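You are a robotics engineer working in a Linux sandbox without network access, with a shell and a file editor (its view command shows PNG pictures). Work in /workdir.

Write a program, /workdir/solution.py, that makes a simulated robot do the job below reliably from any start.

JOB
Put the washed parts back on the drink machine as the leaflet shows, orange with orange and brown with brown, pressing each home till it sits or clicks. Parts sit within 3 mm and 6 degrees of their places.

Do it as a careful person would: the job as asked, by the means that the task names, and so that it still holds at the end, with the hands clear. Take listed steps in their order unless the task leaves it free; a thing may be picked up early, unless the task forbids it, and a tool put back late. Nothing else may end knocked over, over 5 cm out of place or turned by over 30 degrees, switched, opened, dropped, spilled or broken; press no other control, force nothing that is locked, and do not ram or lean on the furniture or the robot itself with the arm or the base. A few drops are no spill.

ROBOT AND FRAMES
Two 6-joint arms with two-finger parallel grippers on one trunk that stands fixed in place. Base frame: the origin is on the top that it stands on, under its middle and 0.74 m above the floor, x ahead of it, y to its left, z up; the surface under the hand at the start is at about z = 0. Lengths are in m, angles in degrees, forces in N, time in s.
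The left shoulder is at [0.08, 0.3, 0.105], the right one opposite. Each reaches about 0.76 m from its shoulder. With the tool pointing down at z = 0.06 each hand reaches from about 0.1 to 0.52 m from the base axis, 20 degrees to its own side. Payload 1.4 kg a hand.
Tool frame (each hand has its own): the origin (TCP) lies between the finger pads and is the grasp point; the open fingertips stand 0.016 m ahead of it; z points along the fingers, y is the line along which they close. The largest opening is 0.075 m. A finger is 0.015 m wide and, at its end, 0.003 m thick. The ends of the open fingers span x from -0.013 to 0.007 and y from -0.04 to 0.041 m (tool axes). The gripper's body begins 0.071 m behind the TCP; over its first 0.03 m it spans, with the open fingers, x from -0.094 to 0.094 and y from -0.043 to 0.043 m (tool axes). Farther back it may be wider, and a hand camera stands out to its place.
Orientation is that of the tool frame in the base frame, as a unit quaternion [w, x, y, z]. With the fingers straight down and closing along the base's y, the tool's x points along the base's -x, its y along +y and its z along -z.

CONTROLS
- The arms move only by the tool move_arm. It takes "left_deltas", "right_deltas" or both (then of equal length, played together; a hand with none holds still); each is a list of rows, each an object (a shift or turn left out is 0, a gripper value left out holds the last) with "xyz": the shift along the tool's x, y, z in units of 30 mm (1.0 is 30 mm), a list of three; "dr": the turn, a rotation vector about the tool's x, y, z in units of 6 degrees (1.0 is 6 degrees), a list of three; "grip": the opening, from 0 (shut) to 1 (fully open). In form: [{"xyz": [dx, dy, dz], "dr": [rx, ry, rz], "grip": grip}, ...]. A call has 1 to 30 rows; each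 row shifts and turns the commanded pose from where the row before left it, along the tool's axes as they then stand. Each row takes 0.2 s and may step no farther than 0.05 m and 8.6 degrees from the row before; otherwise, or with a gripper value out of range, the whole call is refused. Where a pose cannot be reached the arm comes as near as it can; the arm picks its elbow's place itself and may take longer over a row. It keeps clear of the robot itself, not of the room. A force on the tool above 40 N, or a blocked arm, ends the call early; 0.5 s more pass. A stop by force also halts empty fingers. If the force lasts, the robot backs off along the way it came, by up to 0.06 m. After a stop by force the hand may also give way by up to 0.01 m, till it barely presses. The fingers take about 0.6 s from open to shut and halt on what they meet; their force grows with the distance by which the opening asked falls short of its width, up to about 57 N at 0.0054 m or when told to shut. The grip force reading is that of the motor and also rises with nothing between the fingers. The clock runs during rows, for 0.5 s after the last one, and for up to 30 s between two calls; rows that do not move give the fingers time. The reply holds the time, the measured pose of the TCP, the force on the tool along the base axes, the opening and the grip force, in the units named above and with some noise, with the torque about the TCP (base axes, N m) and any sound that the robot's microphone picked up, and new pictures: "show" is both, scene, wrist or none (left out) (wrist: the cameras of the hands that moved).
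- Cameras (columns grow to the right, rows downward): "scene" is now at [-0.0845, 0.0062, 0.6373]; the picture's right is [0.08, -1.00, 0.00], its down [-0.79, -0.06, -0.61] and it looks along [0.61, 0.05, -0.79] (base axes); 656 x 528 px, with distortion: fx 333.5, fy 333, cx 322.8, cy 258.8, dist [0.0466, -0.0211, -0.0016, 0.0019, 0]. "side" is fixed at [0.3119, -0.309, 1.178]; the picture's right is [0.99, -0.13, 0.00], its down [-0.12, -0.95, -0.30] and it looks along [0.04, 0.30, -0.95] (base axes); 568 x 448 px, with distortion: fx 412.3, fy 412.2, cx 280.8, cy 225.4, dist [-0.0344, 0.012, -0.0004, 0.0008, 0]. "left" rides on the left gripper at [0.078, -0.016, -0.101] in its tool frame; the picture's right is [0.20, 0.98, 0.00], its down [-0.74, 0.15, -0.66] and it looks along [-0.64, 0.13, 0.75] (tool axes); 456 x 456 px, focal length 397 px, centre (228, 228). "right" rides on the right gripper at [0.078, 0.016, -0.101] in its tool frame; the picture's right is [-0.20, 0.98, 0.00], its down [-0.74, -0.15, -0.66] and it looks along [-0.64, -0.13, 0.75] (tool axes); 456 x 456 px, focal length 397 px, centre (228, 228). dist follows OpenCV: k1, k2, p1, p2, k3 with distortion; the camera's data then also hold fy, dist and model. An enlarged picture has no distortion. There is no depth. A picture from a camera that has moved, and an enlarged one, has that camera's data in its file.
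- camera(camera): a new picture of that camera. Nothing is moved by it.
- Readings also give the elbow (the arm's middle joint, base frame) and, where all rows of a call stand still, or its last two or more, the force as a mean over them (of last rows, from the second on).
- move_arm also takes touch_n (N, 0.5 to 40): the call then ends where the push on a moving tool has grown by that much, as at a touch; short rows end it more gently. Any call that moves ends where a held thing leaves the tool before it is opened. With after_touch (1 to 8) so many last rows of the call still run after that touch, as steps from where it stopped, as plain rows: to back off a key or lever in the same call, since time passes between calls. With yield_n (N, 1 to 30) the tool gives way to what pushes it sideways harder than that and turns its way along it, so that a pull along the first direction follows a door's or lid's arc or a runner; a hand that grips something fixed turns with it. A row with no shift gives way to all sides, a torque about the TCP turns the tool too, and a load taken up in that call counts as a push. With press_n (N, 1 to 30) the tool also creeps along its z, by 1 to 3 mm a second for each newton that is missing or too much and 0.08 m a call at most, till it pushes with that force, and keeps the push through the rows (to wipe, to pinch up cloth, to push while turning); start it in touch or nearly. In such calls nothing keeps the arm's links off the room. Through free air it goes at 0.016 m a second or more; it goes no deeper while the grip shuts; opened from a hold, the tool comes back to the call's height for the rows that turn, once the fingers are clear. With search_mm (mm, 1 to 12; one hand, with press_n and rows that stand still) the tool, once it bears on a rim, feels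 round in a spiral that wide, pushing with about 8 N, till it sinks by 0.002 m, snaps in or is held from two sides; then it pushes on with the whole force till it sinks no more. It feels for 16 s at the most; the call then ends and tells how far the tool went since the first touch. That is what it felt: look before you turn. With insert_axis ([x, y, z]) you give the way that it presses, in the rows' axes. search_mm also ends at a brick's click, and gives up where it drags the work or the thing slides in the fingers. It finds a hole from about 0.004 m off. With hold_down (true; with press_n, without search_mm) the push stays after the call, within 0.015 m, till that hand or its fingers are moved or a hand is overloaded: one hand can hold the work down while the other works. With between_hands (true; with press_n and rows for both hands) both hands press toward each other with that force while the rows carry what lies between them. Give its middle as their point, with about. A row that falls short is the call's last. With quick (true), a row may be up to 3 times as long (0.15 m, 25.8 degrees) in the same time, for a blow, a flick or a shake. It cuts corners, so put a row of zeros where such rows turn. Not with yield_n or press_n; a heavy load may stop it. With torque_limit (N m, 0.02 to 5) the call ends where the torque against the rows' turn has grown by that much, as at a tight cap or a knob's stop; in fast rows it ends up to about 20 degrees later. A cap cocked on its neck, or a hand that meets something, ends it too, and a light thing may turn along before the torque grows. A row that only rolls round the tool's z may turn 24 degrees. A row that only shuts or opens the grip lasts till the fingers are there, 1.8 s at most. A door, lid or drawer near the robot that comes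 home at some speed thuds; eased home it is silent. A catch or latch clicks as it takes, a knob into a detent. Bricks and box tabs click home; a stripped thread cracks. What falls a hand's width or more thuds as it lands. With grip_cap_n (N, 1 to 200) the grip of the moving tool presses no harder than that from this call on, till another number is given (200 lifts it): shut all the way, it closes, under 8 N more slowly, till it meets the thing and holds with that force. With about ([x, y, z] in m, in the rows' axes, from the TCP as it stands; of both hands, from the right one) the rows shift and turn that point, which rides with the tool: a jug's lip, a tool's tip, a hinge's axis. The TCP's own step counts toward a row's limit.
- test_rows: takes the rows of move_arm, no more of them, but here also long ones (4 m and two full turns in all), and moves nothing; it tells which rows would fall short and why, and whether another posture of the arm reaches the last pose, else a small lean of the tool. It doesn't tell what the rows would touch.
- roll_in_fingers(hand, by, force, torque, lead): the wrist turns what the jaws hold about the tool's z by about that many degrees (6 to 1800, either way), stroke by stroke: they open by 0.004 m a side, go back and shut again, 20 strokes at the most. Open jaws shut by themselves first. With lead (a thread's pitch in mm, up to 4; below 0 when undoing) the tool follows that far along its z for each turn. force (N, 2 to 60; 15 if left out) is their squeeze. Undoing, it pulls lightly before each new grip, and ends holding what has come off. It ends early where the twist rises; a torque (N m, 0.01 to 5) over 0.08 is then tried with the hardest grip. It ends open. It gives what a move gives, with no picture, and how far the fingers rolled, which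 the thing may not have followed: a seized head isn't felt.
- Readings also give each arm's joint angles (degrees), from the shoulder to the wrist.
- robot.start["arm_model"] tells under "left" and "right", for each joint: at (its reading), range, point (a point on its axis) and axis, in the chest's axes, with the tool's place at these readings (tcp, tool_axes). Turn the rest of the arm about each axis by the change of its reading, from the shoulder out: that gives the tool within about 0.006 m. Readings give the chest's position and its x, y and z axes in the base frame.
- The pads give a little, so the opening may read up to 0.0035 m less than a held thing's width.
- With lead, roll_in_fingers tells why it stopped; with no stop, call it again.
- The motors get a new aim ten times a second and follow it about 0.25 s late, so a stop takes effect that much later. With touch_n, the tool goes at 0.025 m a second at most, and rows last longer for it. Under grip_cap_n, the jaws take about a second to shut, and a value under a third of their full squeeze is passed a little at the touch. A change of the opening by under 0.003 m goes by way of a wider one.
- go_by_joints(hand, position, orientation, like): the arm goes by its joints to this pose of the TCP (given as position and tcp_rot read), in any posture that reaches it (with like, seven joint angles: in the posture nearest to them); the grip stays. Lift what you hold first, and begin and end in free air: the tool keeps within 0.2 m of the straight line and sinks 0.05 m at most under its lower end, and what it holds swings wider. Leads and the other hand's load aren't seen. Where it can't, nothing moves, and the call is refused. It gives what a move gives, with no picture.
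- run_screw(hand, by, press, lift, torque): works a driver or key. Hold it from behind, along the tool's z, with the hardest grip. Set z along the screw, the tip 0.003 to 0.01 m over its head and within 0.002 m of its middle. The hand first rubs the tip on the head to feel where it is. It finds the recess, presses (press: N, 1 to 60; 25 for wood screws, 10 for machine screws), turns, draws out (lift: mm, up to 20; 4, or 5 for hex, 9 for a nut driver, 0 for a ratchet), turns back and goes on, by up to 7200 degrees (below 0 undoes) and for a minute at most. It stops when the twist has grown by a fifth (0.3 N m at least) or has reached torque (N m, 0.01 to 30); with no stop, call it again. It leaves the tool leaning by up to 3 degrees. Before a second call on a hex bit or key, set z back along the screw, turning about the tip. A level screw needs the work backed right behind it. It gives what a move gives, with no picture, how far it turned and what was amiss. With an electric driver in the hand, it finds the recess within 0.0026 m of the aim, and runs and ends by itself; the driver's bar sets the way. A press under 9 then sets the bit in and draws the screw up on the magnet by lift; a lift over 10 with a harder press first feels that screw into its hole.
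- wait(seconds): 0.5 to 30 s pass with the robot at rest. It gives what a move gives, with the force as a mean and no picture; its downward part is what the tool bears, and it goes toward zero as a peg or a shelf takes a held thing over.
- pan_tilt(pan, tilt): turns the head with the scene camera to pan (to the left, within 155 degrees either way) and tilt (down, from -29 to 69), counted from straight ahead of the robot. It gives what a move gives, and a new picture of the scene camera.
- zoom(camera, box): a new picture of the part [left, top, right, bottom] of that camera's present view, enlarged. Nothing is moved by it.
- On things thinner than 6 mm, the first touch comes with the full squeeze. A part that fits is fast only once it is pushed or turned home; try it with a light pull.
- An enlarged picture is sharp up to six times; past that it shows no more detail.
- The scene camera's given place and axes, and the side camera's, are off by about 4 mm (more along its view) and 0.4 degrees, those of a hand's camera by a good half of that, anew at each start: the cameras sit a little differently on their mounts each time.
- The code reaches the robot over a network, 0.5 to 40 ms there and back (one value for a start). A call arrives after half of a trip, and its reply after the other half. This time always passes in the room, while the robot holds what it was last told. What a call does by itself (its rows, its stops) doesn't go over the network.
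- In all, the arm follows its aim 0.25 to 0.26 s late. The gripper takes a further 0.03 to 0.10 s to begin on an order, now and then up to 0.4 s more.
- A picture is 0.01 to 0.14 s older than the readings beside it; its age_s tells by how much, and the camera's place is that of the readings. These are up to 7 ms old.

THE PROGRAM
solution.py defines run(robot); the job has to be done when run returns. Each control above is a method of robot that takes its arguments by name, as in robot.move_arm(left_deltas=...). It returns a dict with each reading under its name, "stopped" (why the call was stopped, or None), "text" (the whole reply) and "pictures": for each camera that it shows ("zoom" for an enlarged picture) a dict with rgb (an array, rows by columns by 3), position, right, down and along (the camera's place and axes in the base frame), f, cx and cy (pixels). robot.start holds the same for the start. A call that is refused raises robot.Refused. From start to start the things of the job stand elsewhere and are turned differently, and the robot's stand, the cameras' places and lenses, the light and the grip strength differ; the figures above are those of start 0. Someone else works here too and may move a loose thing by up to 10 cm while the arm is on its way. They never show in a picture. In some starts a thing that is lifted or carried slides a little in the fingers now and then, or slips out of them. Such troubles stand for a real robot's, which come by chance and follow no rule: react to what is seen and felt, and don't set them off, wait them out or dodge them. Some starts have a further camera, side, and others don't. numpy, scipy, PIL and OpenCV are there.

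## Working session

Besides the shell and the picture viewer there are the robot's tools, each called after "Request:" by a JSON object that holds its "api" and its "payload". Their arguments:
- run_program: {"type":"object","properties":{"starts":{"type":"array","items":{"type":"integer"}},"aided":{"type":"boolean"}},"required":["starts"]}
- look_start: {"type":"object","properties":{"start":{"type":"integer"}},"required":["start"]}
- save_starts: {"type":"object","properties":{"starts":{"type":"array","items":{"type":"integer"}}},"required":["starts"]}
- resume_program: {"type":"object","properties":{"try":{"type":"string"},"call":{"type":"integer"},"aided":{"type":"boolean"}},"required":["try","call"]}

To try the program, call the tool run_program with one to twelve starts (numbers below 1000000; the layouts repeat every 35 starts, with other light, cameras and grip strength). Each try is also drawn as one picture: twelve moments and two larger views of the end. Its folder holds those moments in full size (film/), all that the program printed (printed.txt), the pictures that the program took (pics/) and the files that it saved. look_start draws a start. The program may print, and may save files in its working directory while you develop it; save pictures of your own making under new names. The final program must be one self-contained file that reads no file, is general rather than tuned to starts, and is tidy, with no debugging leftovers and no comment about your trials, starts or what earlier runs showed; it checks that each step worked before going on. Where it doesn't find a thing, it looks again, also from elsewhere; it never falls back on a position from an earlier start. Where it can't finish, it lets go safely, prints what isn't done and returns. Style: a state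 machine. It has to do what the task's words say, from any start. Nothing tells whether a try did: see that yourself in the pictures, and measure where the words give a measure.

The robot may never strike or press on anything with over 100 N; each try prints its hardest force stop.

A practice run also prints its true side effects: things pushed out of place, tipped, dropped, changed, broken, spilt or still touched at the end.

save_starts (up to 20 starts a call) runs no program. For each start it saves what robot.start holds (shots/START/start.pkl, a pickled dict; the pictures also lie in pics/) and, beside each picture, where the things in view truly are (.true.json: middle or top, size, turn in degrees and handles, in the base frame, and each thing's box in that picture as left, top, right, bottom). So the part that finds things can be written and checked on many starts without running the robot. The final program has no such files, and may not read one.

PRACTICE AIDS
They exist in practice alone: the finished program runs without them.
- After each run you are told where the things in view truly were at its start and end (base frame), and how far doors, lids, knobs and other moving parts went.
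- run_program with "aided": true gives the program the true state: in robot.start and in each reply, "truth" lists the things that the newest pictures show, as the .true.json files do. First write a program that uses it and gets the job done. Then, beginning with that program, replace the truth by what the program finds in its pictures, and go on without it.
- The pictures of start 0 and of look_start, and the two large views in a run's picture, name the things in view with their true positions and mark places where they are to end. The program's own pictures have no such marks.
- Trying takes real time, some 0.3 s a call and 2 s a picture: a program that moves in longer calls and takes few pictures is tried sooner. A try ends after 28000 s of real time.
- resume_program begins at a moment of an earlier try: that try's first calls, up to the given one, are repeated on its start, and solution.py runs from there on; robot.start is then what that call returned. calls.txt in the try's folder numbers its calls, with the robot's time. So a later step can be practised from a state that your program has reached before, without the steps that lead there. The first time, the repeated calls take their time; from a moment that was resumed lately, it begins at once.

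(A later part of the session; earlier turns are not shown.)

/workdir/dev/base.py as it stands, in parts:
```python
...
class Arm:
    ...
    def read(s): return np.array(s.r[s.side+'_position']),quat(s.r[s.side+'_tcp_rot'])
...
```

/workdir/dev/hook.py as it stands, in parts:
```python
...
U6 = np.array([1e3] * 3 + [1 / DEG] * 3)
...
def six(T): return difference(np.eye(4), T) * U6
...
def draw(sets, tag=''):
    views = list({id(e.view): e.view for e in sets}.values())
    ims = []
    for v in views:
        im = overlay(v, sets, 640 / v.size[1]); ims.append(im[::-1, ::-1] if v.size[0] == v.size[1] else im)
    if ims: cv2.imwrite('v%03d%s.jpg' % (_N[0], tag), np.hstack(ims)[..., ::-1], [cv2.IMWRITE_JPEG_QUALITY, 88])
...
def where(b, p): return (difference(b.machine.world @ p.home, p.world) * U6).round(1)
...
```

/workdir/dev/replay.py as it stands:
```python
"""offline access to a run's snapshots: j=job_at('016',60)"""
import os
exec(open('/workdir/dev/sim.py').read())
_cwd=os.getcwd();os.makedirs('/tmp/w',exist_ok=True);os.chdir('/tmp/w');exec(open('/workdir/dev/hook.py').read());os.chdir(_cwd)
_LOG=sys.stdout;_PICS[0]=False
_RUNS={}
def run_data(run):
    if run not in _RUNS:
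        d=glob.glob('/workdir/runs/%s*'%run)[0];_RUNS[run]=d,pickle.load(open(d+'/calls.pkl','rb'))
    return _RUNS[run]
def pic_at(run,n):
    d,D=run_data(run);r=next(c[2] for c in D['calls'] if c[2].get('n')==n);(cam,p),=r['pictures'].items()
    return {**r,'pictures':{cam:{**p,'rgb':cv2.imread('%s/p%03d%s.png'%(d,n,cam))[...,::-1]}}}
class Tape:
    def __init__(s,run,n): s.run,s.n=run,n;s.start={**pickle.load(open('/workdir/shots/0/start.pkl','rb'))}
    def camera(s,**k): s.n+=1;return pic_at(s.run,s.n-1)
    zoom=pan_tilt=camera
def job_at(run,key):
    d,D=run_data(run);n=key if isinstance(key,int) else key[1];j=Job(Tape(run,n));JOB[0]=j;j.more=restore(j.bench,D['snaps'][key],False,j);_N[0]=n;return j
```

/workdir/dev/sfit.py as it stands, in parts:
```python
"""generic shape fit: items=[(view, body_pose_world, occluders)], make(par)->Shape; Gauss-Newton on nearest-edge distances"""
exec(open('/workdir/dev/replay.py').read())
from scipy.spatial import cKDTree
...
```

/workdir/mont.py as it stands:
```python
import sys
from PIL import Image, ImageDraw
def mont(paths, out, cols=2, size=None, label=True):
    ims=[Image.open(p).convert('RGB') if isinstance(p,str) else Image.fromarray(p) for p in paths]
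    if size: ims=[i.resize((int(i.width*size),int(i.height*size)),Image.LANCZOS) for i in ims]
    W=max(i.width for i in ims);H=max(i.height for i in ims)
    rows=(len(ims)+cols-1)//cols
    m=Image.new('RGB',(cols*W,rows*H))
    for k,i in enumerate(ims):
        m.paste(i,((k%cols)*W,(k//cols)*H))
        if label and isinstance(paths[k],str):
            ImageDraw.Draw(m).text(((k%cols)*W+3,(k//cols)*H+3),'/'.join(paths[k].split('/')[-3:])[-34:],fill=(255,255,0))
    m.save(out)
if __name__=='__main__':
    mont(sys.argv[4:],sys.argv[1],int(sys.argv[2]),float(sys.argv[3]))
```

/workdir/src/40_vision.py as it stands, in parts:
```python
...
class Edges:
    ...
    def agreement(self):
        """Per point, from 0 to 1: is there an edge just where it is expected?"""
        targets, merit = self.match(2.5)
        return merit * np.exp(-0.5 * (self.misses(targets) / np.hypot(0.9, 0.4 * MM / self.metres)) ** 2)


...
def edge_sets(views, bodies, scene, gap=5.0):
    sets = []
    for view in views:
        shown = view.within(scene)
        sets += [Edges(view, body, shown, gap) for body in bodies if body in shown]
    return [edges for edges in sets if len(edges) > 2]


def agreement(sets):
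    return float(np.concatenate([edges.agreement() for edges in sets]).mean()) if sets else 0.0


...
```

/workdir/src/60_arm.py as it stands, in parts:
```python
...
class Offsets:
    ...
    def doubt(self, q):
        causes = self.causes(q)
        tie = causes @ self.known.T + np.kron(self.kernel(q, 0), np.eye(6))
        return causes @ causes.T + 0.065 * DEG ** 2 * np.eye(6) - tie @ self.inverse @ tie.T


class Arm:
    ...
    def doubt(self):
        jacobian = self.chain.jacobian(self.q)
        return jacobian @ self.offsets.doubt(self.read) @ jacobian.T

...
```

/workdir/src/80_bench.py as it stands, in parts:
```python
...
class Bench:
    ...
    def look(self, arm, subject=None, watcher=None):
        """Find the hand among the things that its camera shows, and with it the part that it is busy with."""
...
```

```bash
cd /workdir; pkill -f 'seq 1 400'; sed -n '100,112p' /tmp/ps.log; for s in 1 2 3 4; do echo "--- $s"; ./lg 023_start$s | grep -E 'TROUBLE|SKIPPED|END|Trace|Error|stopped|reach|== plan|inspect.*True' | cut -c1-190; done
```

```text
23:36:39
23:37:09
--- 1
[18 42s] == plan pan
[52 152s] TROUBLE Trouble('it does not go all the way in') ['press']
[91 241s] inspect 0.46 0.64 True AT [-0.4 3.7 6.1 2.9 -0.4 -0.1]
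[91 241s] == plan grille
[107 300s] == plan grille
[250 714s] TROUBLE Trouble('it does not go in') ['enter']
[283 767s] TROUBLE Trouble('it does not go in') ['enter']
[310 818s] TROUBLE Trouble('it does not go in') ['enter']
[339 886s]  r 25 t 561.0 F [-8.5, 1.6, 18.2] w 3.6/58 right hand out of reach, approached as far as the arm can: row 22 (row 22: joint 5 at its end (1 is at the shoulder); short by 0.004 m a
[339 886s] TROUBLE Trouble('the pose is out of reach') ['enter', 'feel', 'feel', 'send', 'call']
[339 901s] TROUBLE Trouble('no free way was found') ['put_back', 'put_back', 'go', 'route', 'route']
[339 913s] TROUBLE Trouble('no free way was found') ['put_back', 'put_back', 'go', 'route', 'route']
[339 913s] END
--- 2
[18 43s] == plan pan
[75 189s] == plan grille
[81 218s] == plan grille
[97 270s] == plan grille
[191 526s] TROUBLE Trouble('it does not go in') ['enter']
[218 590s] TROUBLE Trouble('it does not go in') ['enter']
[243 650s] TROUBLE Trouble('it does not go in') ['enter']
[262 685s] TROUBLE Trouble('it does not go in') ['enter']
[267 702s] SKIPPED ['grille']
[267 702s] == plan left nozzle
[297 748s] == plan right nozzle
[325 788s] == plan left funnel
[361 847s] == plan right funnel
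[392 900s] == plan left trap
[426 962s] == plan right trap
[459 1028s] == plan left canister
[488 1082s] == plan right canister
[518 1140s] == plan left auger
[565 1234s] == plan right auger
[613 1346s]  r 22 t 924.4 F [-0.9, -0.1, 0.1] w 0.0/0 heard: pop stops so far: 1, the hardest at 40 N stopped in row 21 (right hand): the force on the tool passed its limit at 40 N (the read
[613 1346s] TROUBLE Trouble('stopped in row 21 (right hand): the force on the tool passed its limit at 40 N (the readings are from after the stop); the commanded pose is now the measured one
[619 1356s] == plan right auger
[619 1356s] TROUBLE Trouble('no grip reaches it') ['plan', 'grasp']
[624 1359s] == plan right auger
[624 1360s] TROUBLE Trouble('no grip reaches it') ['plan', 'grasp']
[629 1364s] == plan right auger
[629 1364s] TROUBLE Trouble('no grip reaches it') ['plan', 'grasp']
[629 1364s] SKIPPED ['right auger']
[629 1364s] == plan left chute
[769 1959s] TROUBLE Trouble('it does not go in') ['enter']
[796 2118s] TROUBLE Trouble('it does not go in') ['enter']
[823 2271s] TROUBLE Trouble('it does not go in') ['enter']
[850 2399s] TROUBLE Trouble('it does not go in') ['enter']
[855 2435s] SKIPPED ['left chute']
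[855 2435s] == plan right chute
[870 2464s] == plan right chute
[916 2577s] == plan left lid
[1026 2838s] TROUBLE Trouble('it does not go in') ['enter']
[1039 2868s] TROUBLE Trouble('it does not go in') ['enter']
[1062 2910s] TROUBLE Trouble('it does not go in') ['enter']
[1073 2933s] TROUBLE Trouble('it does not go in') ['enter']
[1078 2945s] SKIPPED ['left lid']
[1078 2945s] == plan right lid
[1159 3119s] inspect 0.24 0.65 True AT [-3 -5.1 5.4 -0.5 0 0.3]
[1159 3119s] == plan panel
[1195 3212s] == plan 
[1197 3220s] END
--- 3
[18 41s] == plan pan
[83 209s] TROUBLE Trouble('it does not go in') ['enter']
[95 233s] TROUBLE Trouble('it does not go in') ['enter']
[110 266s] TROUBLE Trouble('it does not go in') ['enter']
[120 285s] TROUBLE Trouble('it does not go in') ['enter']
[126 315s] SKIPPED ['pan', 'grille']
[126 315s] == plan left nozzle
[170 424s] == plan right nozzle
[199 495s] == plan left funnel
[233 569s] == plan right funnel
[266 643s] == plan left trap
[299 704s] == plan right trap
[331 755s] == plan left canister
[360 799s] == plan right canister
[391 867s] == plan left auger
[392 872s]  l 15 t 540.2 F [-2.1, 0.2, 0.6] w 55.5/56 stops so far: 1, the hardest at 46 N stopped in row 7 (left hand): the force on the tool passed its limit at 46 N (the readings are from
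[392 872s] TROUBLE Trouble('stopped in row 7 (left hand): the force on the tool passed its limit at 46 N (the readings are from after the stop); the commanded pose is now the measured one') 
[398 886s] == plan left auger
[404 897s] == plan left auger
[405 900s]  l 16 t 568.5 F [-0.8, -2.1, 1.5] w 55.1/56 stops so far: 2, the hardest at 46 N stopped in row 14 (left hand): the force on the tool passed its limit at 40 N (the readings are fr
[405 900s] TROUBLE Trouble('stopped in row 14 (left hand): the force on the tool passed its limit at 40 N (the readings are from after the stop); the commanded pose is now the measured one')
[411 908s] == plan left auger
[412 911s]  l 16 t 579.9 F [0.2, -2.6, 3.1] w 55.1/56 stops so far: 3, the hardest at 46 N stopped in row 14 (left hand): the force on the tool passed its limit at 43 N (the readings are fro
[412 911s] TROUBLE Trouble('stopped in row 14 (left hand): the force on the tool passed its limit at 43 N (the readings are from after the stop); the commanded pose is now the measured one')
[418 919s] == plan left auger
[420 924s] TROUBLE Trouble('it was not found') ['search']
[420 924s] SKIPPED ['left auger']
[420 924s] == plan right auger
[473 1046s] inspect 0.26 0.34 True AT [3.4 -0.5 2.1 0 -1.3 0.1]
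[473 1047s] == plan left chute
[479 1064s] == plan left chute
[484 1073s] == plan left chute
[489 1081s] == plan left chute
[494 1091s] == plan left chute
[496 1095s] TROUBLE Trouble('it was not found') ['search']
[498 1097s] TROUBLE Trouble('it was not found') ['search']
[500 1099s] TROUBLE Trouble('it was not found') ['search']
[502 1101s] TROUBLE Trouble('it was not found') ['search']
[502 1101s] SKIPPED ['left chute']
[502 1101s] == plan right chute
[517 1139s] == plan right chute
[523 1152s] == plan right chute
[574 1272s] == plan left lid
[579 1285s] == plan left lid
[584 1294s] == plan left lid
[589 1302s] == plan left lid
[594 1316s] == plan left lid
[596 1319s] TROUBLE Trouble('it was not found') ['search']
[598 1321s] TROUBLE Trouble('it was not found') ['search']
[600 1322s] TROUBLE Trouble('it was not found') ['search']
[602 1323s] TROUBLE Trouble('it was not found') ['search']
[602 1323s] SKIPPED ['left lid']
[602 1323s] == plan right lid
[667 1470s] TROUBLE Trouble('it does not go in') ['enter']
[677 1492s] TROUBLE Trouble('it does not go in') ['enter']
[687 1516s] TROUBLE Trouble('it does not go in') ['enter']
[700 1544s] TROUBLE Trouble('it does not go in') ['enter']
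[705 1557s] SKIPPED ['right lid']
[705 1557s] == plan panel
[741 1633s] == plan 
[743 1639s] END
--- 4
[18 40s] == plan pan
[29 85s]  l 5 t 58.4 F [0.9, -1.4, -3.7] w 0.0/44 stopped in row 3 (left hand): the held thing left the tool; the commanded pose is now the measured one
[29 85s] TROUBLE Trouble('stopped in row 3 (left hand): the held thing left the tool; the commanded pose is now the measured one') ['carry', 'go', 'travel', 'send', 'call']
[35 108s] == plan pan
[40 129s] == plan pan
[46 153s] == plan pan
[52 177s] == plan pan
[55 191s] TROUBLE Trouble('it was not found') ['search']
[57 193s] TROUBLE Trouble('it was not found') ['search']
[59 195s] TROUBLE Trouble('it was not found') ['search']
[59 195s] SKIPPED ['pan', 'grille']
[59 195s] == plan left nozzle
[99 301s] == plan right nozzle
[128 374s] == plan left funnel
[160 453s] == plan right funnel
[191 535s] == plan left trap
[231 632s] == plan right trap
[236 644s] == plan right trap
[268 709s] == plan left canister
[303 761s] == plan right canister
[347 835s] == plan left auger
[355 844s]  r 18 t 571.7 F [-1.4, -3.1, -3.4] w 0.0/46 stopped in row 1 (left hand): the held thing left the tool; the commanded pose is now the measured one
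[355 844s] TROUBLE Trouble('stopped in row 1 (left hand): the held thing left the tool; the commanded pose is now the measured one') ['carry', 'post_watcher', 'go', 'travel', 'send', 'call']
[361 853s] == plan left auger
[361 853s] TROUBLE Trouble('no grip reaches it') ['plan', 'grasp']
[366 857s] == plan left auger
[366 857s] TROUBLE Trouble('no grip reaches it') ['plan', 'grasp']
[371 861s] == plan left auger
[371 861s] TROUBLE Trouble('no grip reaches it') ['plan', 'grasp']
[371 861s] SKIPPED ['left auger']
[371 861s] == plan right auger
[418 942s] inspect 0.58 0.75 True AT [0.1 -0.6 2.9 -0.7 -2.1 0.9]
[418 943s] == plan left chute
[461 1034s] == plan right chute
[508 1149s] == plan left lid
[554 1236s] == plan right lid
[619 1378s] == plan panel
[670 1501s] == plan 
[672 1508s] END
```

```bash
cd /workdir; W=150 ./lg 023_start3 all | awk -F'[][ ]' '$2>=331 && $2<=398' | grep -v '^$' | cut -c1-150 | head -48; echo; W=150 ./lg 023_start4 all | awk -F'[][ ]' '($2>=18 && $2<=41)||($2>=347&&$2<=361)'
```

```text
[331 754s] look r+ 0.7 hand [0.2 0.8 0.1 -0.1 0 -0.1] subj 0.70 [0.2 1.2 0 0.1 0 0 ] AT [0.2 1.2 0 0.1 0 0 ]
[331 754s] == check right trap
[331 755s] inspect 0.70 0.65 False AT [0.2 1.2 0 0.1 0 0 ]
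[331 755s] == plan left canister
[331 755s] == pick left canister grasp left 1.7 [3 0 74 0 135 0] False
[332 757s]  l 14 t 457.7 F [-0.5, 1.1, 0.4] w 74.7/0
[333 758s] look l 0.67 hand [0.5 -2.3 -0.3 0.4 -0.1 -0.1] subj 0.49 [0.4 -1.2 0 0 0 0.7]
[334 759s]  l 7 t 459.9 F [-0.3, -0.2, 0.0] w 74.7/0
[335 759s]  l 2 t 461.0 F [-0.9, 0.1, 1.1] w 55.2/56
[336 760s] look l 0.69 hand [0.5 -0.9 -0.5 0.1 0 0.1] subj 0.68 [-0.4 0.6 -0.1 0.2 0 -0.5]
[337 761s]  l 6 t 463.0 F [-0.2, 0.1, -3.1] w 55.2/56
[338 762s] look l 0.66 hand [0.5 -1 0 0.2 0.1 0 ] subj 0.74 [0.4 -0.9 0 -0.3 0.1 -0.8]
[338 762s] == carry left canister
[339 764s]  r 9 t 465.6 F [-1.0, -1.7, -2.6] w 0.2/43
[340 765s] look r 0.67 hand [0.1 -1 0.7 0 0.1 0.2]
[341 769s]  l 16 t 470.1 F [-0.2, 1.6, -3.3] w 55.2/56
[344 772s] look l+ 0.69 hand [-0.4 -0.4 0.2 0 0 0.2] subj 0.71 [0.6 0.7 0.1 0.1 -0.1 1 ] AT [-0.3 3.2 21.3 0.3 -0.1 0.4]
[344 772s] == align left canister
[345 775s]  l 8 t 474.0 F [4.5, -5.5, 4.9] w 55.2/57
[346 776s]  l 8 t 476.2 F [2.1, -2.3, 0.1] w 55.2/56
[349 779s] look l+ 0.71 hand [-0.1 0.3 0.6 -0.1 0.1 0 ] subj 0.70 [0 0 0 0 0 0] AT [-0.3 0.1 9.4 -0.2 0 0 ]
[349 779s] == enter left canister
[350 781s]  l 4 t 479.0 F [5.6, -5.1, 6.1] w 55.2/56
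[350 781s] felt: short by 0.8
[353 785s] look l+ 0.72 hand [-0.2 0.2 0.2 0 0 0 ] subj 0.72 [-0.1 0.2 0 0.2 0.1 0 ] AT [0.5 0.5 1.1 0.1 -0.1 0.1]
[353 785s] == press left canister
[354 792s]  l 12 t 483.9 F [2.3, -1.3, -1.2] w 55.2/56 heard: snap
[355 793s]  l 2 t 484.9 F [2.8, -0.5, -1.2] w 55.2/56
[355 793s] == release left canister
[356 794s]  l 2 t 486.0 F [0.7, 1.0, -1.8] w 74.3/0
[357 795s]  l 5 t 487.7 F [-1.5, 2.3, -2.6] w 74.3/0
[360 798s] look l+ 0.72 hand [-0.5 0.2 -0.1 0 0 -0.1] subj 0.72 [0.1 0.5 -0.2 0.1 0.4 -0.1] AT [0.1 0.5 -0.2 0.1 0.4 -0.1]
[360 798s] == check left canister
[360 799s] inspect 0.72 0.72 False AT [0.1 0.5 -0.2 0.1 0.4 -0.1]
[360 799s] == plan right canister
[360 799s] == pick right canister grasp right 2.0 [3 0 73 0 130 0] False
[361 802s]  r 15 t 493.4 F [1.5, -0.3, 0.5] w 74.7/0
[362 802s] look r 0.6 hand [0.3 0.4 -0.2 0 -0.1 0.1] subj 0.51 [-0.2 0.4 0 0 0 -0.2]
[363 804s]  r 7 t 495.7 F [2.2, 0.3, 1.9] w 74.7/0
[364 805s]  r 2 t 497.2 F [-0.1, 0.3, 1.5] w 55.4/55
[365 805s] look r 0.73 hand [0.2 0.1 -0.3 0 0 0 ] subj 0.74 [0 -0.6 -0.1 -0.2 0 0.4]
[366 807s]  r 6 t 499.2 F [1.0, 1.1, -3.1] w 55.4/56
[367 807s] look r 0.68 hand [0.6 0.4 0 -0.1 0.1 -0.1] subj 0.82 [0.3 0.8 0 0.4 0 0.7]
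[367 807s] == carry right canister
[368 812s]  l 18 t 503.9 F [-0.2, -0.2, 0.3] w 55.1/56 heard: pop
[369 814s] look l 0.23 hand [0 0 0 0 0 0]
[370 819s]  r 17 t 508.9 F [-3.3, -6.6, -7.1] w 55.4/56
[373 824s] look r+ 0.29 hand [0 0 0 0 0 0] subj 0.54 [0.4 -0.5 0.1 -0.1 -0.2 -0.7] AT [-2.5 0.8 23.6 0.3 -0.6 -0.1]

[18 40s] look r 0.66 hand [-1 -2.4 -0.9 -0.5 -0.5 0.4]
[18 40s] == plan pan
[18 40s] == pick pan grasp left 3.4 [-46 -55 22 116 116 -21] False
[19 44s]  l 21 t 35.5 F [-2.0, 0.9, 1.6] w 16.4/0
[20 46s] look l 0.61 hand [-1.5 0.4 -0.5 0.2 0 -0.2] subj 0.63 [0.5 -1.6 0 0 0 -0.3]
[21 49s]  l 7 t 38.3 F [-9.9, 0.4, -1.5] w 16.4/0
[22 51s]  l 2 t 39.4 F [-2.9, -0.1, 0.7] w 2.4/60
[23 52s] look l 0.64 hand [-0.1 -0.3 0 0.1 0 0 ] subj 0.61 [0.1 -0.1 0.1 0 0 0.1]
[24 56s]  l 6 t 41.9 F [-0.6, 0.3, -2.9] w 2.4/60
[25 58s] look l 0.69 hand [0.4 -1 0.5 0.3 0 0 ] subj 0.66 [0.2 0.1 0.1 0 0 0 ]
[25 58s] == carry pan
[26 65s]  r 18 t 46.9 F [-2.2, 2.5, -1.8] w 0.0/46
[27 66s] look r 0.59 hand [1.5 -0.4 -1.8 0.3 -0.5 -0.6]
[27 70s] route 7
[28 84s]  l 30 t 57.3 F [-1.1, -1.0, 3.0] w 0.0/42 heard: thud
[29 85s]  l 5 t 58.4 F [0.9, -1.4, -3.7] w 0.0/44 stopped in row 3 (left hand): the held thing left the tool; the commanded pose is now the measured o
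[29 85s] TROUBLE Trouble('stopped in row 3 (left hand): the held thing left the tool; the commanded pose is now the measured one') ['carry', 'go', 'tr
[29 85s] == recover pan
[30 86s]  l 2 t 59.6 F [0.0, -0.9, -3.2] w 16.2/0
[31 87s]  l 0 {'hand': 'left', 'position': [0.1017999302863151, -0.011199373172990877, 0.06270002407669653], 'orientation': [0.11020928299481739, 0.71
[32 89s]  l 6 t 62.3 F [0.5, -5.1, 0.1] w 16.2/0
[32 89s] == search pan
[33 96s]  l 27 t 69.0 F [0.9, 0.1, 1.1] w 16.2/0
[34 101s]  r 27 t 75.0 F [0.8, -0.2, -1.2] w 0.0/46
[35 108s] search pan 0.43 [-9.3 16.3 -2.2 0 0 -0.5]
[35 108s] == plan pan
[35 108s] == pick pan grasp left 1.8 [-46 24 21 122 122 -11] False
[36 116s]  l 28 t 85.6 F [-1.2, 2.3, -1.8] w 16.2/0
[37 118s] look l 0.48 hand [3.3 -0.5 -0.8 -0.7 0 0.2] subj 0.27 [2.3 1.6 1.1 0 0 -0.1] AT [-129.1 22.8 25 2 -0.5 -0.9]
[37 118s] == search pan
[38 124s]  l 27 t 92.8 F [-1.0, 0.7, -1.8] w 16.2/0
[39 125s]  r 4 t 94.1 F [-0.4, -0.1, -0.6] w 0.0/46
[40 129s] search pan 0.46 [-1.5 -10.3 -4.1 0 0 0 ]
[40 129s] == plan pan
[40 130s] == pick pan grasp left 1.8 [-46 -35 22 116 116 -21] False
[41 138s]  l 30 t 105.0 F [0.5, 5.3, -2.0] w 16.2/0
[347 834s] look r+ 0.71 hand [-1 -0.5 0 0 -0.1 0.2] subj 0.71 [-0.3 0 -0.4 0 0.6 -0.1] AT [-0.3 0 -0.4 0 0.6 -0.1]
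[347 834s] == check right canister
[347 835s] inspect 0.71 0.71 False AT [-0.3 0 -0.4 0 0.6 -0.1]
[347 835s] == plan left auger
[347 835s] == pick left auger grasp left 2.7 [-26 3 11 -5 149 -20] False
[348 838s]  l 14 t 565.0 F [0.1, 0.1, 0.9] w 28.8/0
[349 839s] look l 0.74 hand [0.3 0.5 0.3 -0.1 0 0.2] subj 0.73 [-0.5 -0.1 0 0 0 -0.1]
[350 840s]  l 6 t 567.0 F [-0.8, -0.5, 1.7] w 28.8/0
[351 841s]  l 2 t 568.3 F [-2.1, -0.6, 0.0] w 13.8/60
[352 841s] look l 0.72 hand [0.1 0.4 0 0 0 0.2] subj 0.55 [0.2 -0.4 0.1 0.2 -0.1 -0.4]
[353 843s]  l 6 t 570.3 F [-0.8, 0.7, -1.4] w 0.0/45
[354 843s] in hand 0.13 True [-1.3 1.5 5.7 0.1 -10.5 2.6]
[354 843s] look l 0.75 hand [0 0.9 0 -0.1 0 -0.1] subj 0.43 [-1.3 1.4 5.8 0.1 -10.5 2.7] AT [30.5 136.9 -133.5 0.2 -10.6 2.1]
[354 843s] == carry left auger
[355 844s]  r 18 t 571.7 F [-1.4, -3.1, -3.4] w 0.0/46 stopped in row 1 (left hand): the held thing left the tool; the commanded pose is now the measu
[355 844s] TROUBLE Trouble('stopped in row 1 (left hand): the held thing left the tool; the commanded pose is now the measured one') ['carry', 'post_w
[355 844s] == recover left auger
[356 845s]  l 2 t 572.9 F [-0.3, 0.3, 0.0] w 28.9/0
[357 846s]  l 6 t 574.7 F [-1.4, 0.1, -3.0] w 28.9/0
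[357 846s] == search left auger
[358 848s]  l 16 t 578.5 F [-1.0, 0.0, -1.8] w 28.9/0
[359 849s]  r 0 {'hand': 'right', 'position': [0.36319986865637843, -0.01640015681559638, 0.2847999133558048], 'orientation': [0.43879761166597014, 0.
[360 852s]  r 25 t 585.3 F [-0.5, 0.6, -0.6] w 0.0/46
[361 853s] search left auger 0.52 [-114.9 -86.3 0.1 0 0 -5.1]
[361 853s] == plan left auger
[361 853s] TROUBLE Trouble('no grip reaches it') ['plan', 'grasp']
[361 853s] == recover left auger
```

View /workdir/runs/023_start3/film.png

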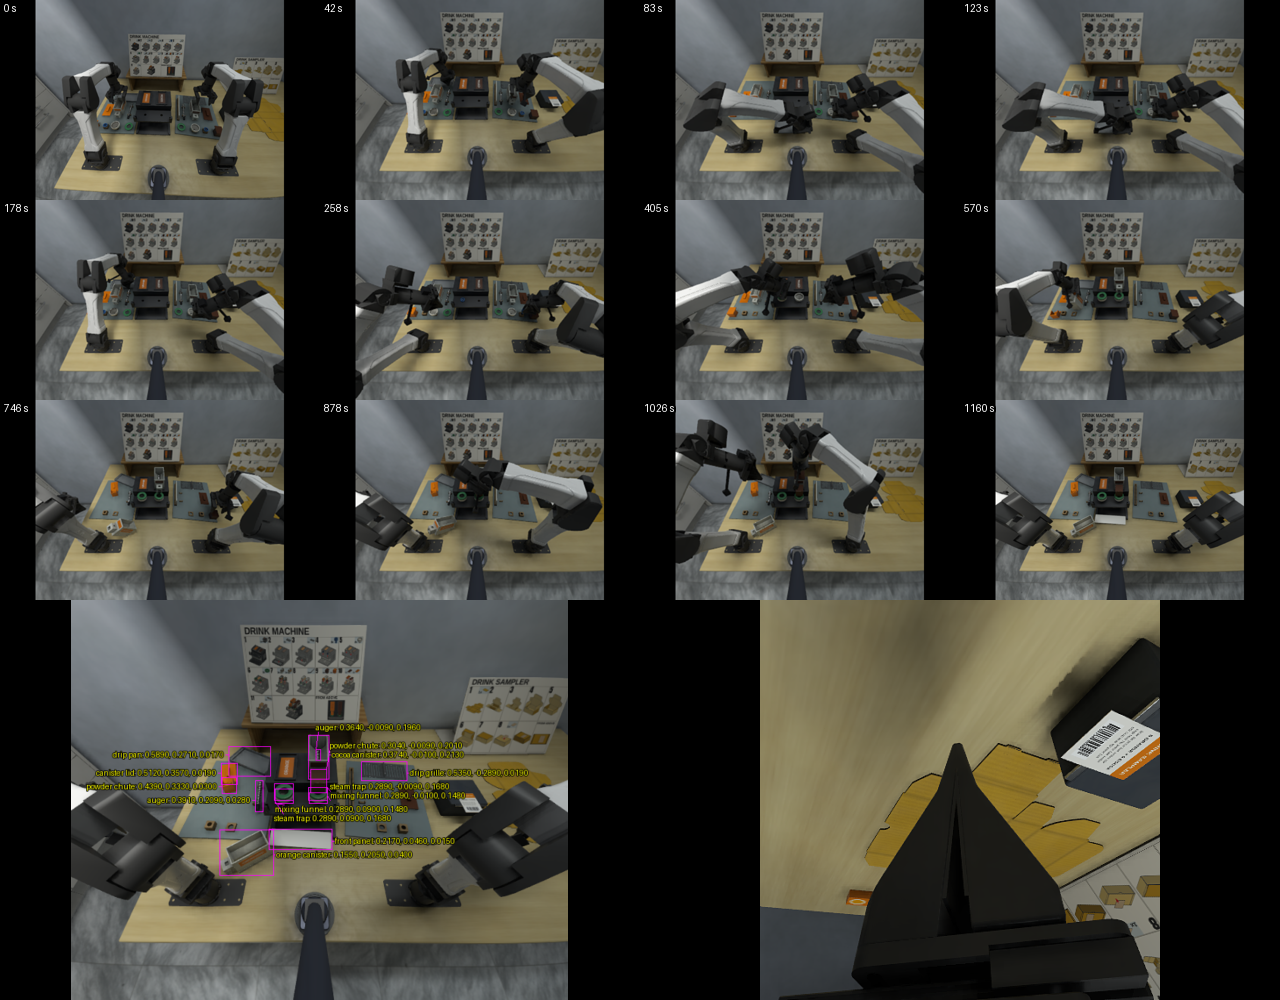

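```bash
cd /workdir && cat > lr <<'E'
#!/bin/bash
# lr RUN from to [all]
W=${W:-150} ./lg $1 $4 | awk -F'[][ ]' -v a=$2 -v b=$3 '$2>=a && $2<=b' | sed -e 's/^\[\([0-9]*\) [0-9]*s\]/\1/' -e 's/ t [0-9.]* F/ F/'
E
chmod +x lr; ./lr 023_start1 25 91; echo; ./lr 023_start3 25 83
```

```text
25 in hand 0.48 True [-1.1 -4.9 -4.3 -0.9 -0.2 -0.1]
25 look l 0.55 hand [-1.2 -0.1 -1.5 0.1 -0.5 0 ] subj 0.72 [-1.5 -5.1 -5 -1.6 0 0.1]
25 == carry pan
27 look r 0.62 hand [3 -2 -2.3 0.5 0.2 -0.4]
27 route 5
32 in hand 0.47 False [0 0 0 0 0 0]
32 look l+ 0.63 hand [2.9 -0.5 -0.2 -0.4 0.1 0.2] subj 0.46 [-0.3 -1.1 0.5 1 0.7 0 ] AT [-123.3 2.8 2.5 1.2 0.4 -0.2]
32 == align pan
38 look l+ 0.66 hand [0.6 0.3 -0.1 0 0 0 ] subj 0.48 [0.1 -1.2 -0.4 0.2 0 0 ] AT [-109.8 -0.5 2.5 -0.1 0.1 0.2]
38 == enter pan
39 felt: short by 2.0
42 look l+ 0.67 hand [-0.1 -0.4 -0.3 0.1 -0.1 0.1] subj 0.47 [0 -0.4 -0.2 0 -0.1 0.1] AT [-103.3 -1.1 3.3 -0.3 0.4 0.3]
42 == press pan
47 look l+ 0.63 hand [0.4 0.1 0.8 0 0.3 0 ] subj 0.39 [-1.1 3 0.6 0.9 -0.3 1.6] AT [-86 -3.8 3.2 -0.7 7.5 8.7]
52 look l+ 0.61 hand [0.8 -2.3 -1.3 0.1 0.2 -0.2] subj 0.30 [0.2 7.4 0.8 -0.1 0.5 0.8] AT [-82.6 1.5 3.6 -1.9 7.9 9 ]
52 TROUBLE Trouble('it does not go all the way in') ['press']
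52 == recover pan
53 look l 0.63 hand [0.4 0.2 0.3 0 0.2 -0.1] subj 0.49 [-0.1 -0.4 -2.1 -1.5 1.1 0.4] AT [-83 1.4 1.4 -3.3 9 9.6]
53 == carry pan
55 look r 0.51 hand [0.5 -0.6 -0.1 0 0 -0.1]
59 in hand 0.39 False [0 0 0 0 0 0]
59 look l+ 0.64 hand [0 -1.5 -0.2 0.2 -0.1 -0.2] subj 0.35 [0.5 -3.8 0.1 -0.1 -0.6 -1.3] AT [-126.2 -2.2 -0.5 0.4 -0.2 -0.6]
59 == align pan
64 look l+ 0.68 hand [-0.2 0.3 -0.5 -0.1 -0.1 -0.1] subj 0.35 [0.4 -0.7 -0.5 -0.2 -0.5 -0.7] AT [-110 -0.5 2.6 -0.3 -0.5 -0.6]
64 == enter pan
65 felt: short by 0.7
68 look l+ 0.66 hand [-0.4 0.3 -0.1 -0.1 -0.1 -0.1] subj 0.35 [0.5 -4 0.2 1.9 0.2 -0.8] AT [-100.9 -3.7 3.6 1.3 0.2 -0.6]
68 == press pan
73 look l+ 0.61 hand [1.2 -0.4 -1 -0.2 0.1 -0.1] subj 0.37 [-0.2 4.7 1.5 -0.8 -0.3 0.3] AT [-37.5 5 5.4 -1.3 -2.2 0.3]
73 == release pan
78 look l+ 0.51 hand [-0.1 0.7 0.4 -0.2 0 0.2] subj 0.28 [-0.5 0.8 -0.6 -0.7 0.3 0 ] AT [-38 5.8 4.8 -2 -1.9 0.2]
78 == shove pan
82 look l+ 0.59 hand [1 -3 -0.7 -0.2 -0.1 -0.4] subj 0.37 [0 1.1 -0.1 -0.2 0 -0.2] AT [-38 6.8 4.7 -2.2 -1.9 0 ]
91 look l+ 0.63 hand [-0.7 1.7 0.2 -0.3 -0.1 0.4] subj 0.46 [-0.1 -0.2 0.8 0.2 -0.7 0.2] AT [-0.1 -0.2 0.8 0.2 -0.7 0.2]
91 == check pan
91 inspect 0.46 0.64 True AT [-0.4 3.7 6.1 2.9 -0.4 -0.1]
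91 == plan grille
91 == pick grille grasp right 15.6 [-38 0 24 0 165 0] [100 120 0 0 0 90]

25 look l 0.6 hand [-0.3 -0.5 0.1 0.1 0 0 ] subj 0.65 [0.2 0 -0.1 0.1 0.1 0 ]
25 == carry pan
27 look r 0.58 hand [3.8 -1.8 -2.9 0.8 0 -0.5]
27 route 8
32 in hand 0.50 False [0 0 0 0 0 0]
32 look l+ 0.64 hand [1.7 -2.3 2.8 0 0.5 -0.3] subj 0.46 [-0.7 0.6 1.9 1.1 0.5 0.2] AT [-126.8 3.7 1.5 2 0.9 0.6]
32 == align pan
37 look l+ 0.67 hand [0.1 0.4 0.2 -0.1 0 -0.1] subj 0.50 [0 -0.2 0.1 0.1 -0.1 0 ] AT [-109.7 -0.3 2.9 0.1 0 0.1]
37 == enter pan
38 felt: short by 3.3
41 look l+ 0.66 hand [0 -1.2 0.2 0.1 0 0.1] subj 0.45 [-0.2 0 0.2 0.1 0 0.3] AT [-105.6 0.9 2.5 0 0.6 0.7]
41 == align pan
48 look l+ 0.68 hand [0.1 0.7 0 -0.1 0 -0.1] subj 0.46 [0.3 -0.4 -0.5 -0.1 -0.1 -0.1] AT [-109.5 -0.6 2.8 -0.4 -0.1 0 ]
48 == enter pan
49 felt: short by 4.3
52 look l+ 0.67 hand [-0.1 -0.8 0.1 0.1 0 0.1] subj 0.47 [-0.3 0.2 0.5 0.3 0 0.1] AT [-106.2 -0.6 2.8 0 1.1 0.5]
52 == align pan
59 look l+ 0.67 hand [0 0.5 0 -0.1 0 -0.1] subj 0.47 [0.3 0 -0.4 -0.3 0 -0.3] AT [-109.1 0.2 3.2 -0.3 -0.1 -0.1]
59 == enter pan
60 felt: short by 4.7
63 look l+ 0.67 hand [0.1 -0.6 0.1 0 0 0.2] subj 0.48 [-0.2 -0.2 0.3 0.3 -0.1 0.3] AT [-106.3 1 1.6 -0.1 0.8 0.7]
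63 == align pan
68 look l+ 0.68 hand [0.1 0.7 0 -0.1 0 -0.1] subj 0.48 [0.1 0.2 0 -0.1 0.2 -0.3] AT [-108.9 0.4 3.4 -0.1 0.2 -0.2]
68 == enter pan
69 felt: short by 4.2
72 look l+ 0.67 hand [-0.2 -0.8 0 0.1 0 0.1] subj 0.47 [-0.3 0.2 0.2 0.1 -0.2 0.4] AT [-106.1 -0.6 3.3 -0.4 0.8 0.6]
72 == align pan
79 look l+ 0.67 hand [0.4 0.4 -0.1 -0.1 0 -0.1] subj 0.47 [0.4 -0.5 -0.4 -0.1 0.1 -0.3] AT [-110.3 -0.1 2 -0.1 0 -0.1]
79 == enter pan
80 felt: short by 5.0
83 look l+ 0.67 hand [0 -0.5 0 0 0 0.1] subj 0.48 [-0.1 0 0 0 -0.1 0.2] AT [-106.5 0.3 3 -0.1 1 0.6]
83 TROUBLE Trouble('it does not go in') ['enter']
83 == recover pan
```

```bash
cd /workdir && python3 mont.py /tmp/a.jpg 1 0.9 runs/023_start3/v063.jpg runs/023_start1/v042.jpg runs/023_start1/v047.jpg
```

```text
(no output)
```

View /tmp/a.jpg

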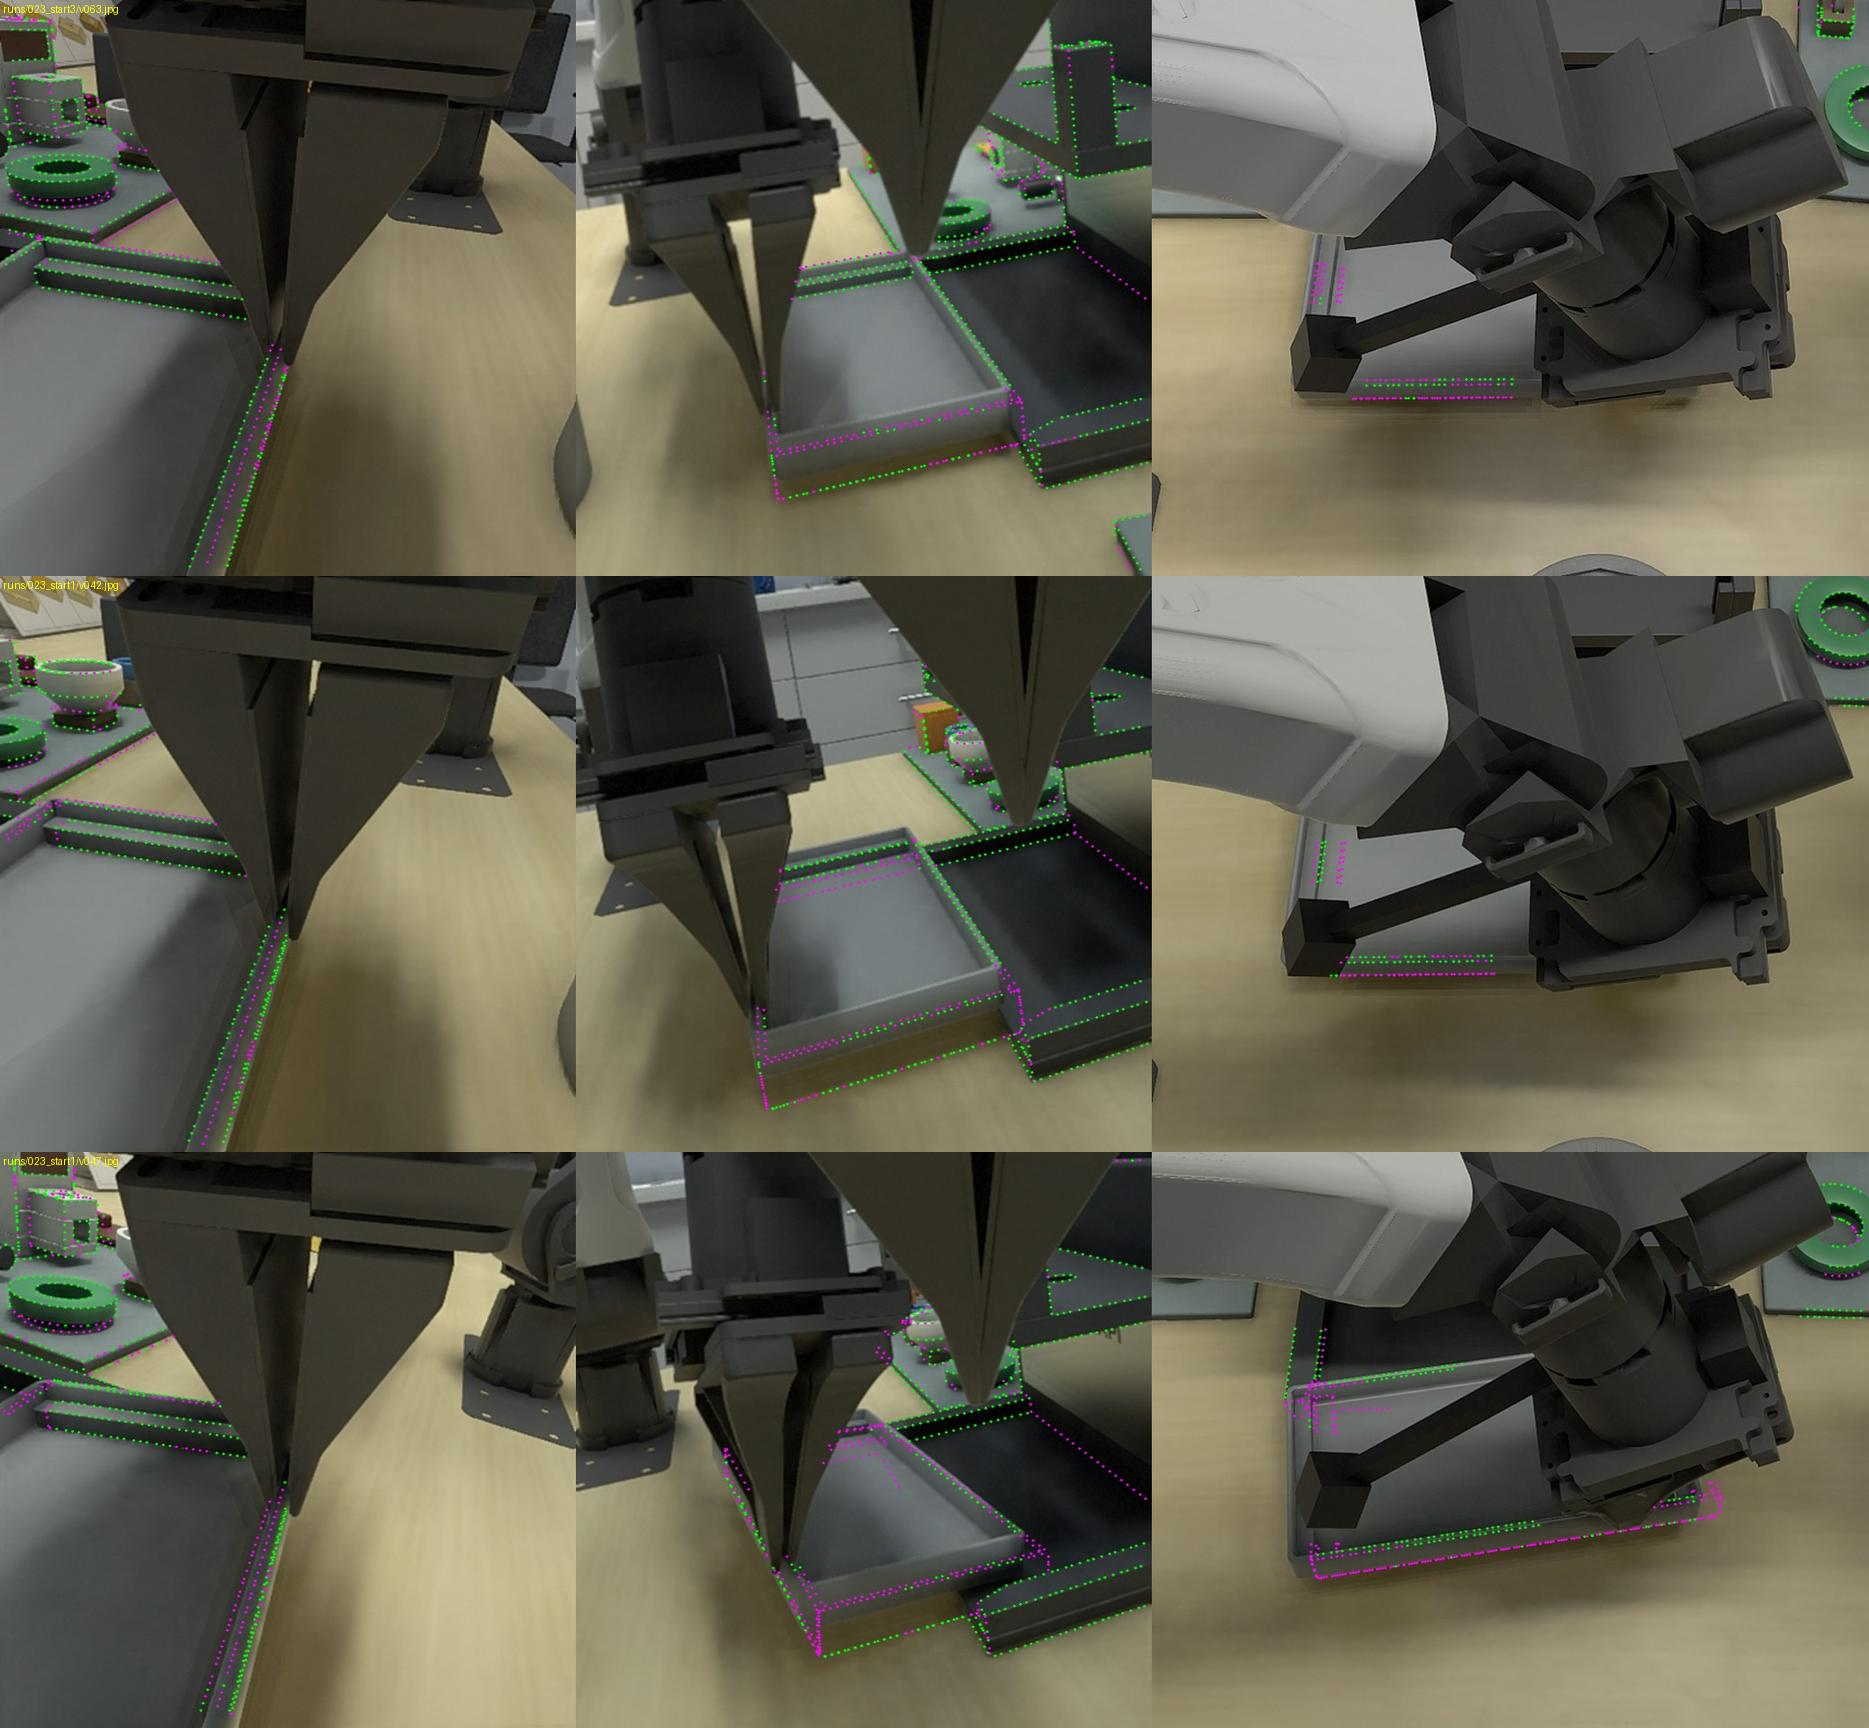

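```bash
cd /workdir && cat > /tmp/t.py <<'E'
exec(open('/workdir/dev/replay.py').read())
_so=settle_on
def settle_on(views,bodies,scene,priors,frame,moves,gap=7.0):
    before={e:e.local for e in priors}
    for mv in moves:
        for e in priors: e.local=before[e]
        s=_so(views,bodies,scene,priors,frame,[mv],gap);sets=edge_sets(views,[p],scene,5)
        print('   cand',frame.name,six(mv).round(1),'%.3f'%s,'AT',where(b,p),['%.2f/%d'%(agreement([e]),len(e)) for e in sets])
    for e in priors: e.local=before[e]
    return _so(views,bodies,scene,priors,frame,moves,gap)
for run,n in (('023_start3',30),('023_start1',30)):
    j=job_at(run,('pre',n));b=j.bench;m=j.more;a=b.arms[m['side']];p=b.parts[m['subject']];print(np.sqrt(np.diag(a.doubt()))*U6,where(b,p));b.look(a,p,b.arms[-a.side] if m['helped'] else None)
    draw(b.seen);os.rename('v%03d.jpg'%_N[0],'/tmp/%s.jpg'%run)
E
OMP_NUM_THREADS=1 python3 /tmp/t.py 2>&1 | cut -c1-220; python3 mont.py /tmp/a.jpg 1 0.9 /tmp/023_start3.jpg /tmp/023_start1.jpg
```

```text
[4.56 3.9  2.77 0.62 0.68 0.46] [-123.6    2.1    2.     0.4    0.3    0.1]
   cand hand [ 2.8  0.7  2.  -1.   1.7  0.8] 0.527 AT [-122.9    4.     1.     2.2    0.6    0.1] ['0.56/347', '0.40/380', '0.11/143']
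   cand hand [-0.2 -1.2  0.   1.3 -0.3 -0.8] 0.550 AT [-126.     3.6    1.     2.     0.7    0.5] ['0.56/343', '0.44/383', '0.31/150']
   cand hand [-12.2  -7.3  -2.4   0.    0.    0. ] 0.471 AT [-131.1   -7.6    7.2    1.     0.4    0. ] ['0.56/346', '0.45/405', '0.20/157']
   cand hand [14.7 -2.4  7.3  0.   0.   0. ] 0.490 AT [-125.3   12.5   -9.1    0.1    0.8   -0.1] ['0.58/315', '0.33/287', '0.41/153']
   cand pan [ 0.   1.4 -0.5  0.   0.   0. ] 0.488 AT [-126.8    3.4    1.2    2.2    0.7    0.6] ['0.56/342', '0.50/384', '0.31/156']
   cand pan [ 0.1  2.3 -6.2 -4.5  0.  -0.1] 0.375 AT [-127.1    5.4   -3.6   -2.1    0.6    0.3] ['0.46/350', '0.38/372', '0.21/154']
   cand pan [ 0.1  9.3 -5.   1.5 -0.   0. ] 0.396 AT [-126.2   11.1   -3.9    3.7    0.7    0.3] ['0.36/364', '0.41/297', '0.38/169']
[30 6s]   in hand 0.49 False [0. 0. 0. 0. 0. 0.]
[30 6s]   look l+ 0.65 hand [ 2.1 -2.3  2.3 -0.   0.5 -0.2] subj 0.46 [-0.7  0.3  1.9  1.2  0.5  0.3] AT [-126.8    3.9    1.4    2.1    0.9    0.6] 5.4s 
         delta [ 0.07 -0.25  0.81 -0.73 -0.54  2.17] machine:0.68/312 mat:0.59/99 pan:0.46/739 Rfunnel:0.68/17 Rtrap:0.70/79 Rcanister:0.68/77 Rlid:0.57/15 Ltrap:0.62/37 Lcanister:0.48/39 Lauger:0.49/16 Lchute:0.78/10 Ll
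[4.58 4.02 2.81 0.68 0.7  0.47] [-123.     1.2    2.     0.1    0.1   -0.1]
   cand hand [-1.9 -0.9 -1.4  1.1 -1.3 -0.8] 0.511 AT [-123.8    2.    -1.1   -1.1    0.5    0.2] ['0.56/344', '0.35/420', '0.32/152']
   cand hand [ 1.1  1.1  0.7 -1.2  0.8  0.8] 0.529 AT [-122.8    3.     1.9    1.1    0.3   -0. ] ['0.57/344', '0.42/409', '0.24/146']
   cand hand [ 0.  -4.9  0.   0.   0.   0. ] 0.513 AT [-128.8    1.5    2.6    1.     0.4    0.5] ['0.56/341', '0.34/426', '0.42/163']
   cand hand [-19.6  -7.3 -12.2   0.    0.    0. ] 0.467 AT [-129.2   -6.2   15.9    0.6    0.4    0.3] ['0.57/349', '0.40/433', '0.26/150']
   cand pan [-0.   2.1  5.4  3.  -0.   0. ] 0.440 AT [-123.8    3.     7.3    4.5    0.5    0.1] ['0.50/341', '0.49/414', '0.20/149']
   cand pan [-0.  0. -0.  0.  0.  0.] 0.477 AT [-123.2    2.6    2.1    1.1    0.4   -0.2] ['0.56/339', '0.43/418', '0.39/147']
   cand pan [ 0.  10.   1.   4.5 -0.   0. ] 0.470 AT [-123.4   12.2    2.6    5.5    0.6    0.7] ['0.42/362', '0.52/406', '0.43/148']
[30 11s]   in hand 0.48 False [0. 0. 0. 0. 0. 0.]
[30 11s]   look l+ 0.63 hand [ 2.7 -0.3 -0.4 -0.3  0.   0.2] subj 0.47 [-0.2 -1.2  0.5  1.1  0.7 -0. ] AT [-123.3    2.6    2.4    1.2    0.4   -0.2] 4.3s 
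         delta [-0.05 -0.75  1.37  0.6   0.86  0.58] machine:0.68/285 mat:0.54/144 pan:0.47/753 Rnozzle:0.38/14 Rfunnel:0.71/59 Rtrap:0.68/25 Lnozzle:0.50/14 Lfunnel:0.61/24 Ltrap:0.52/16 Lchute:0.70/32
```

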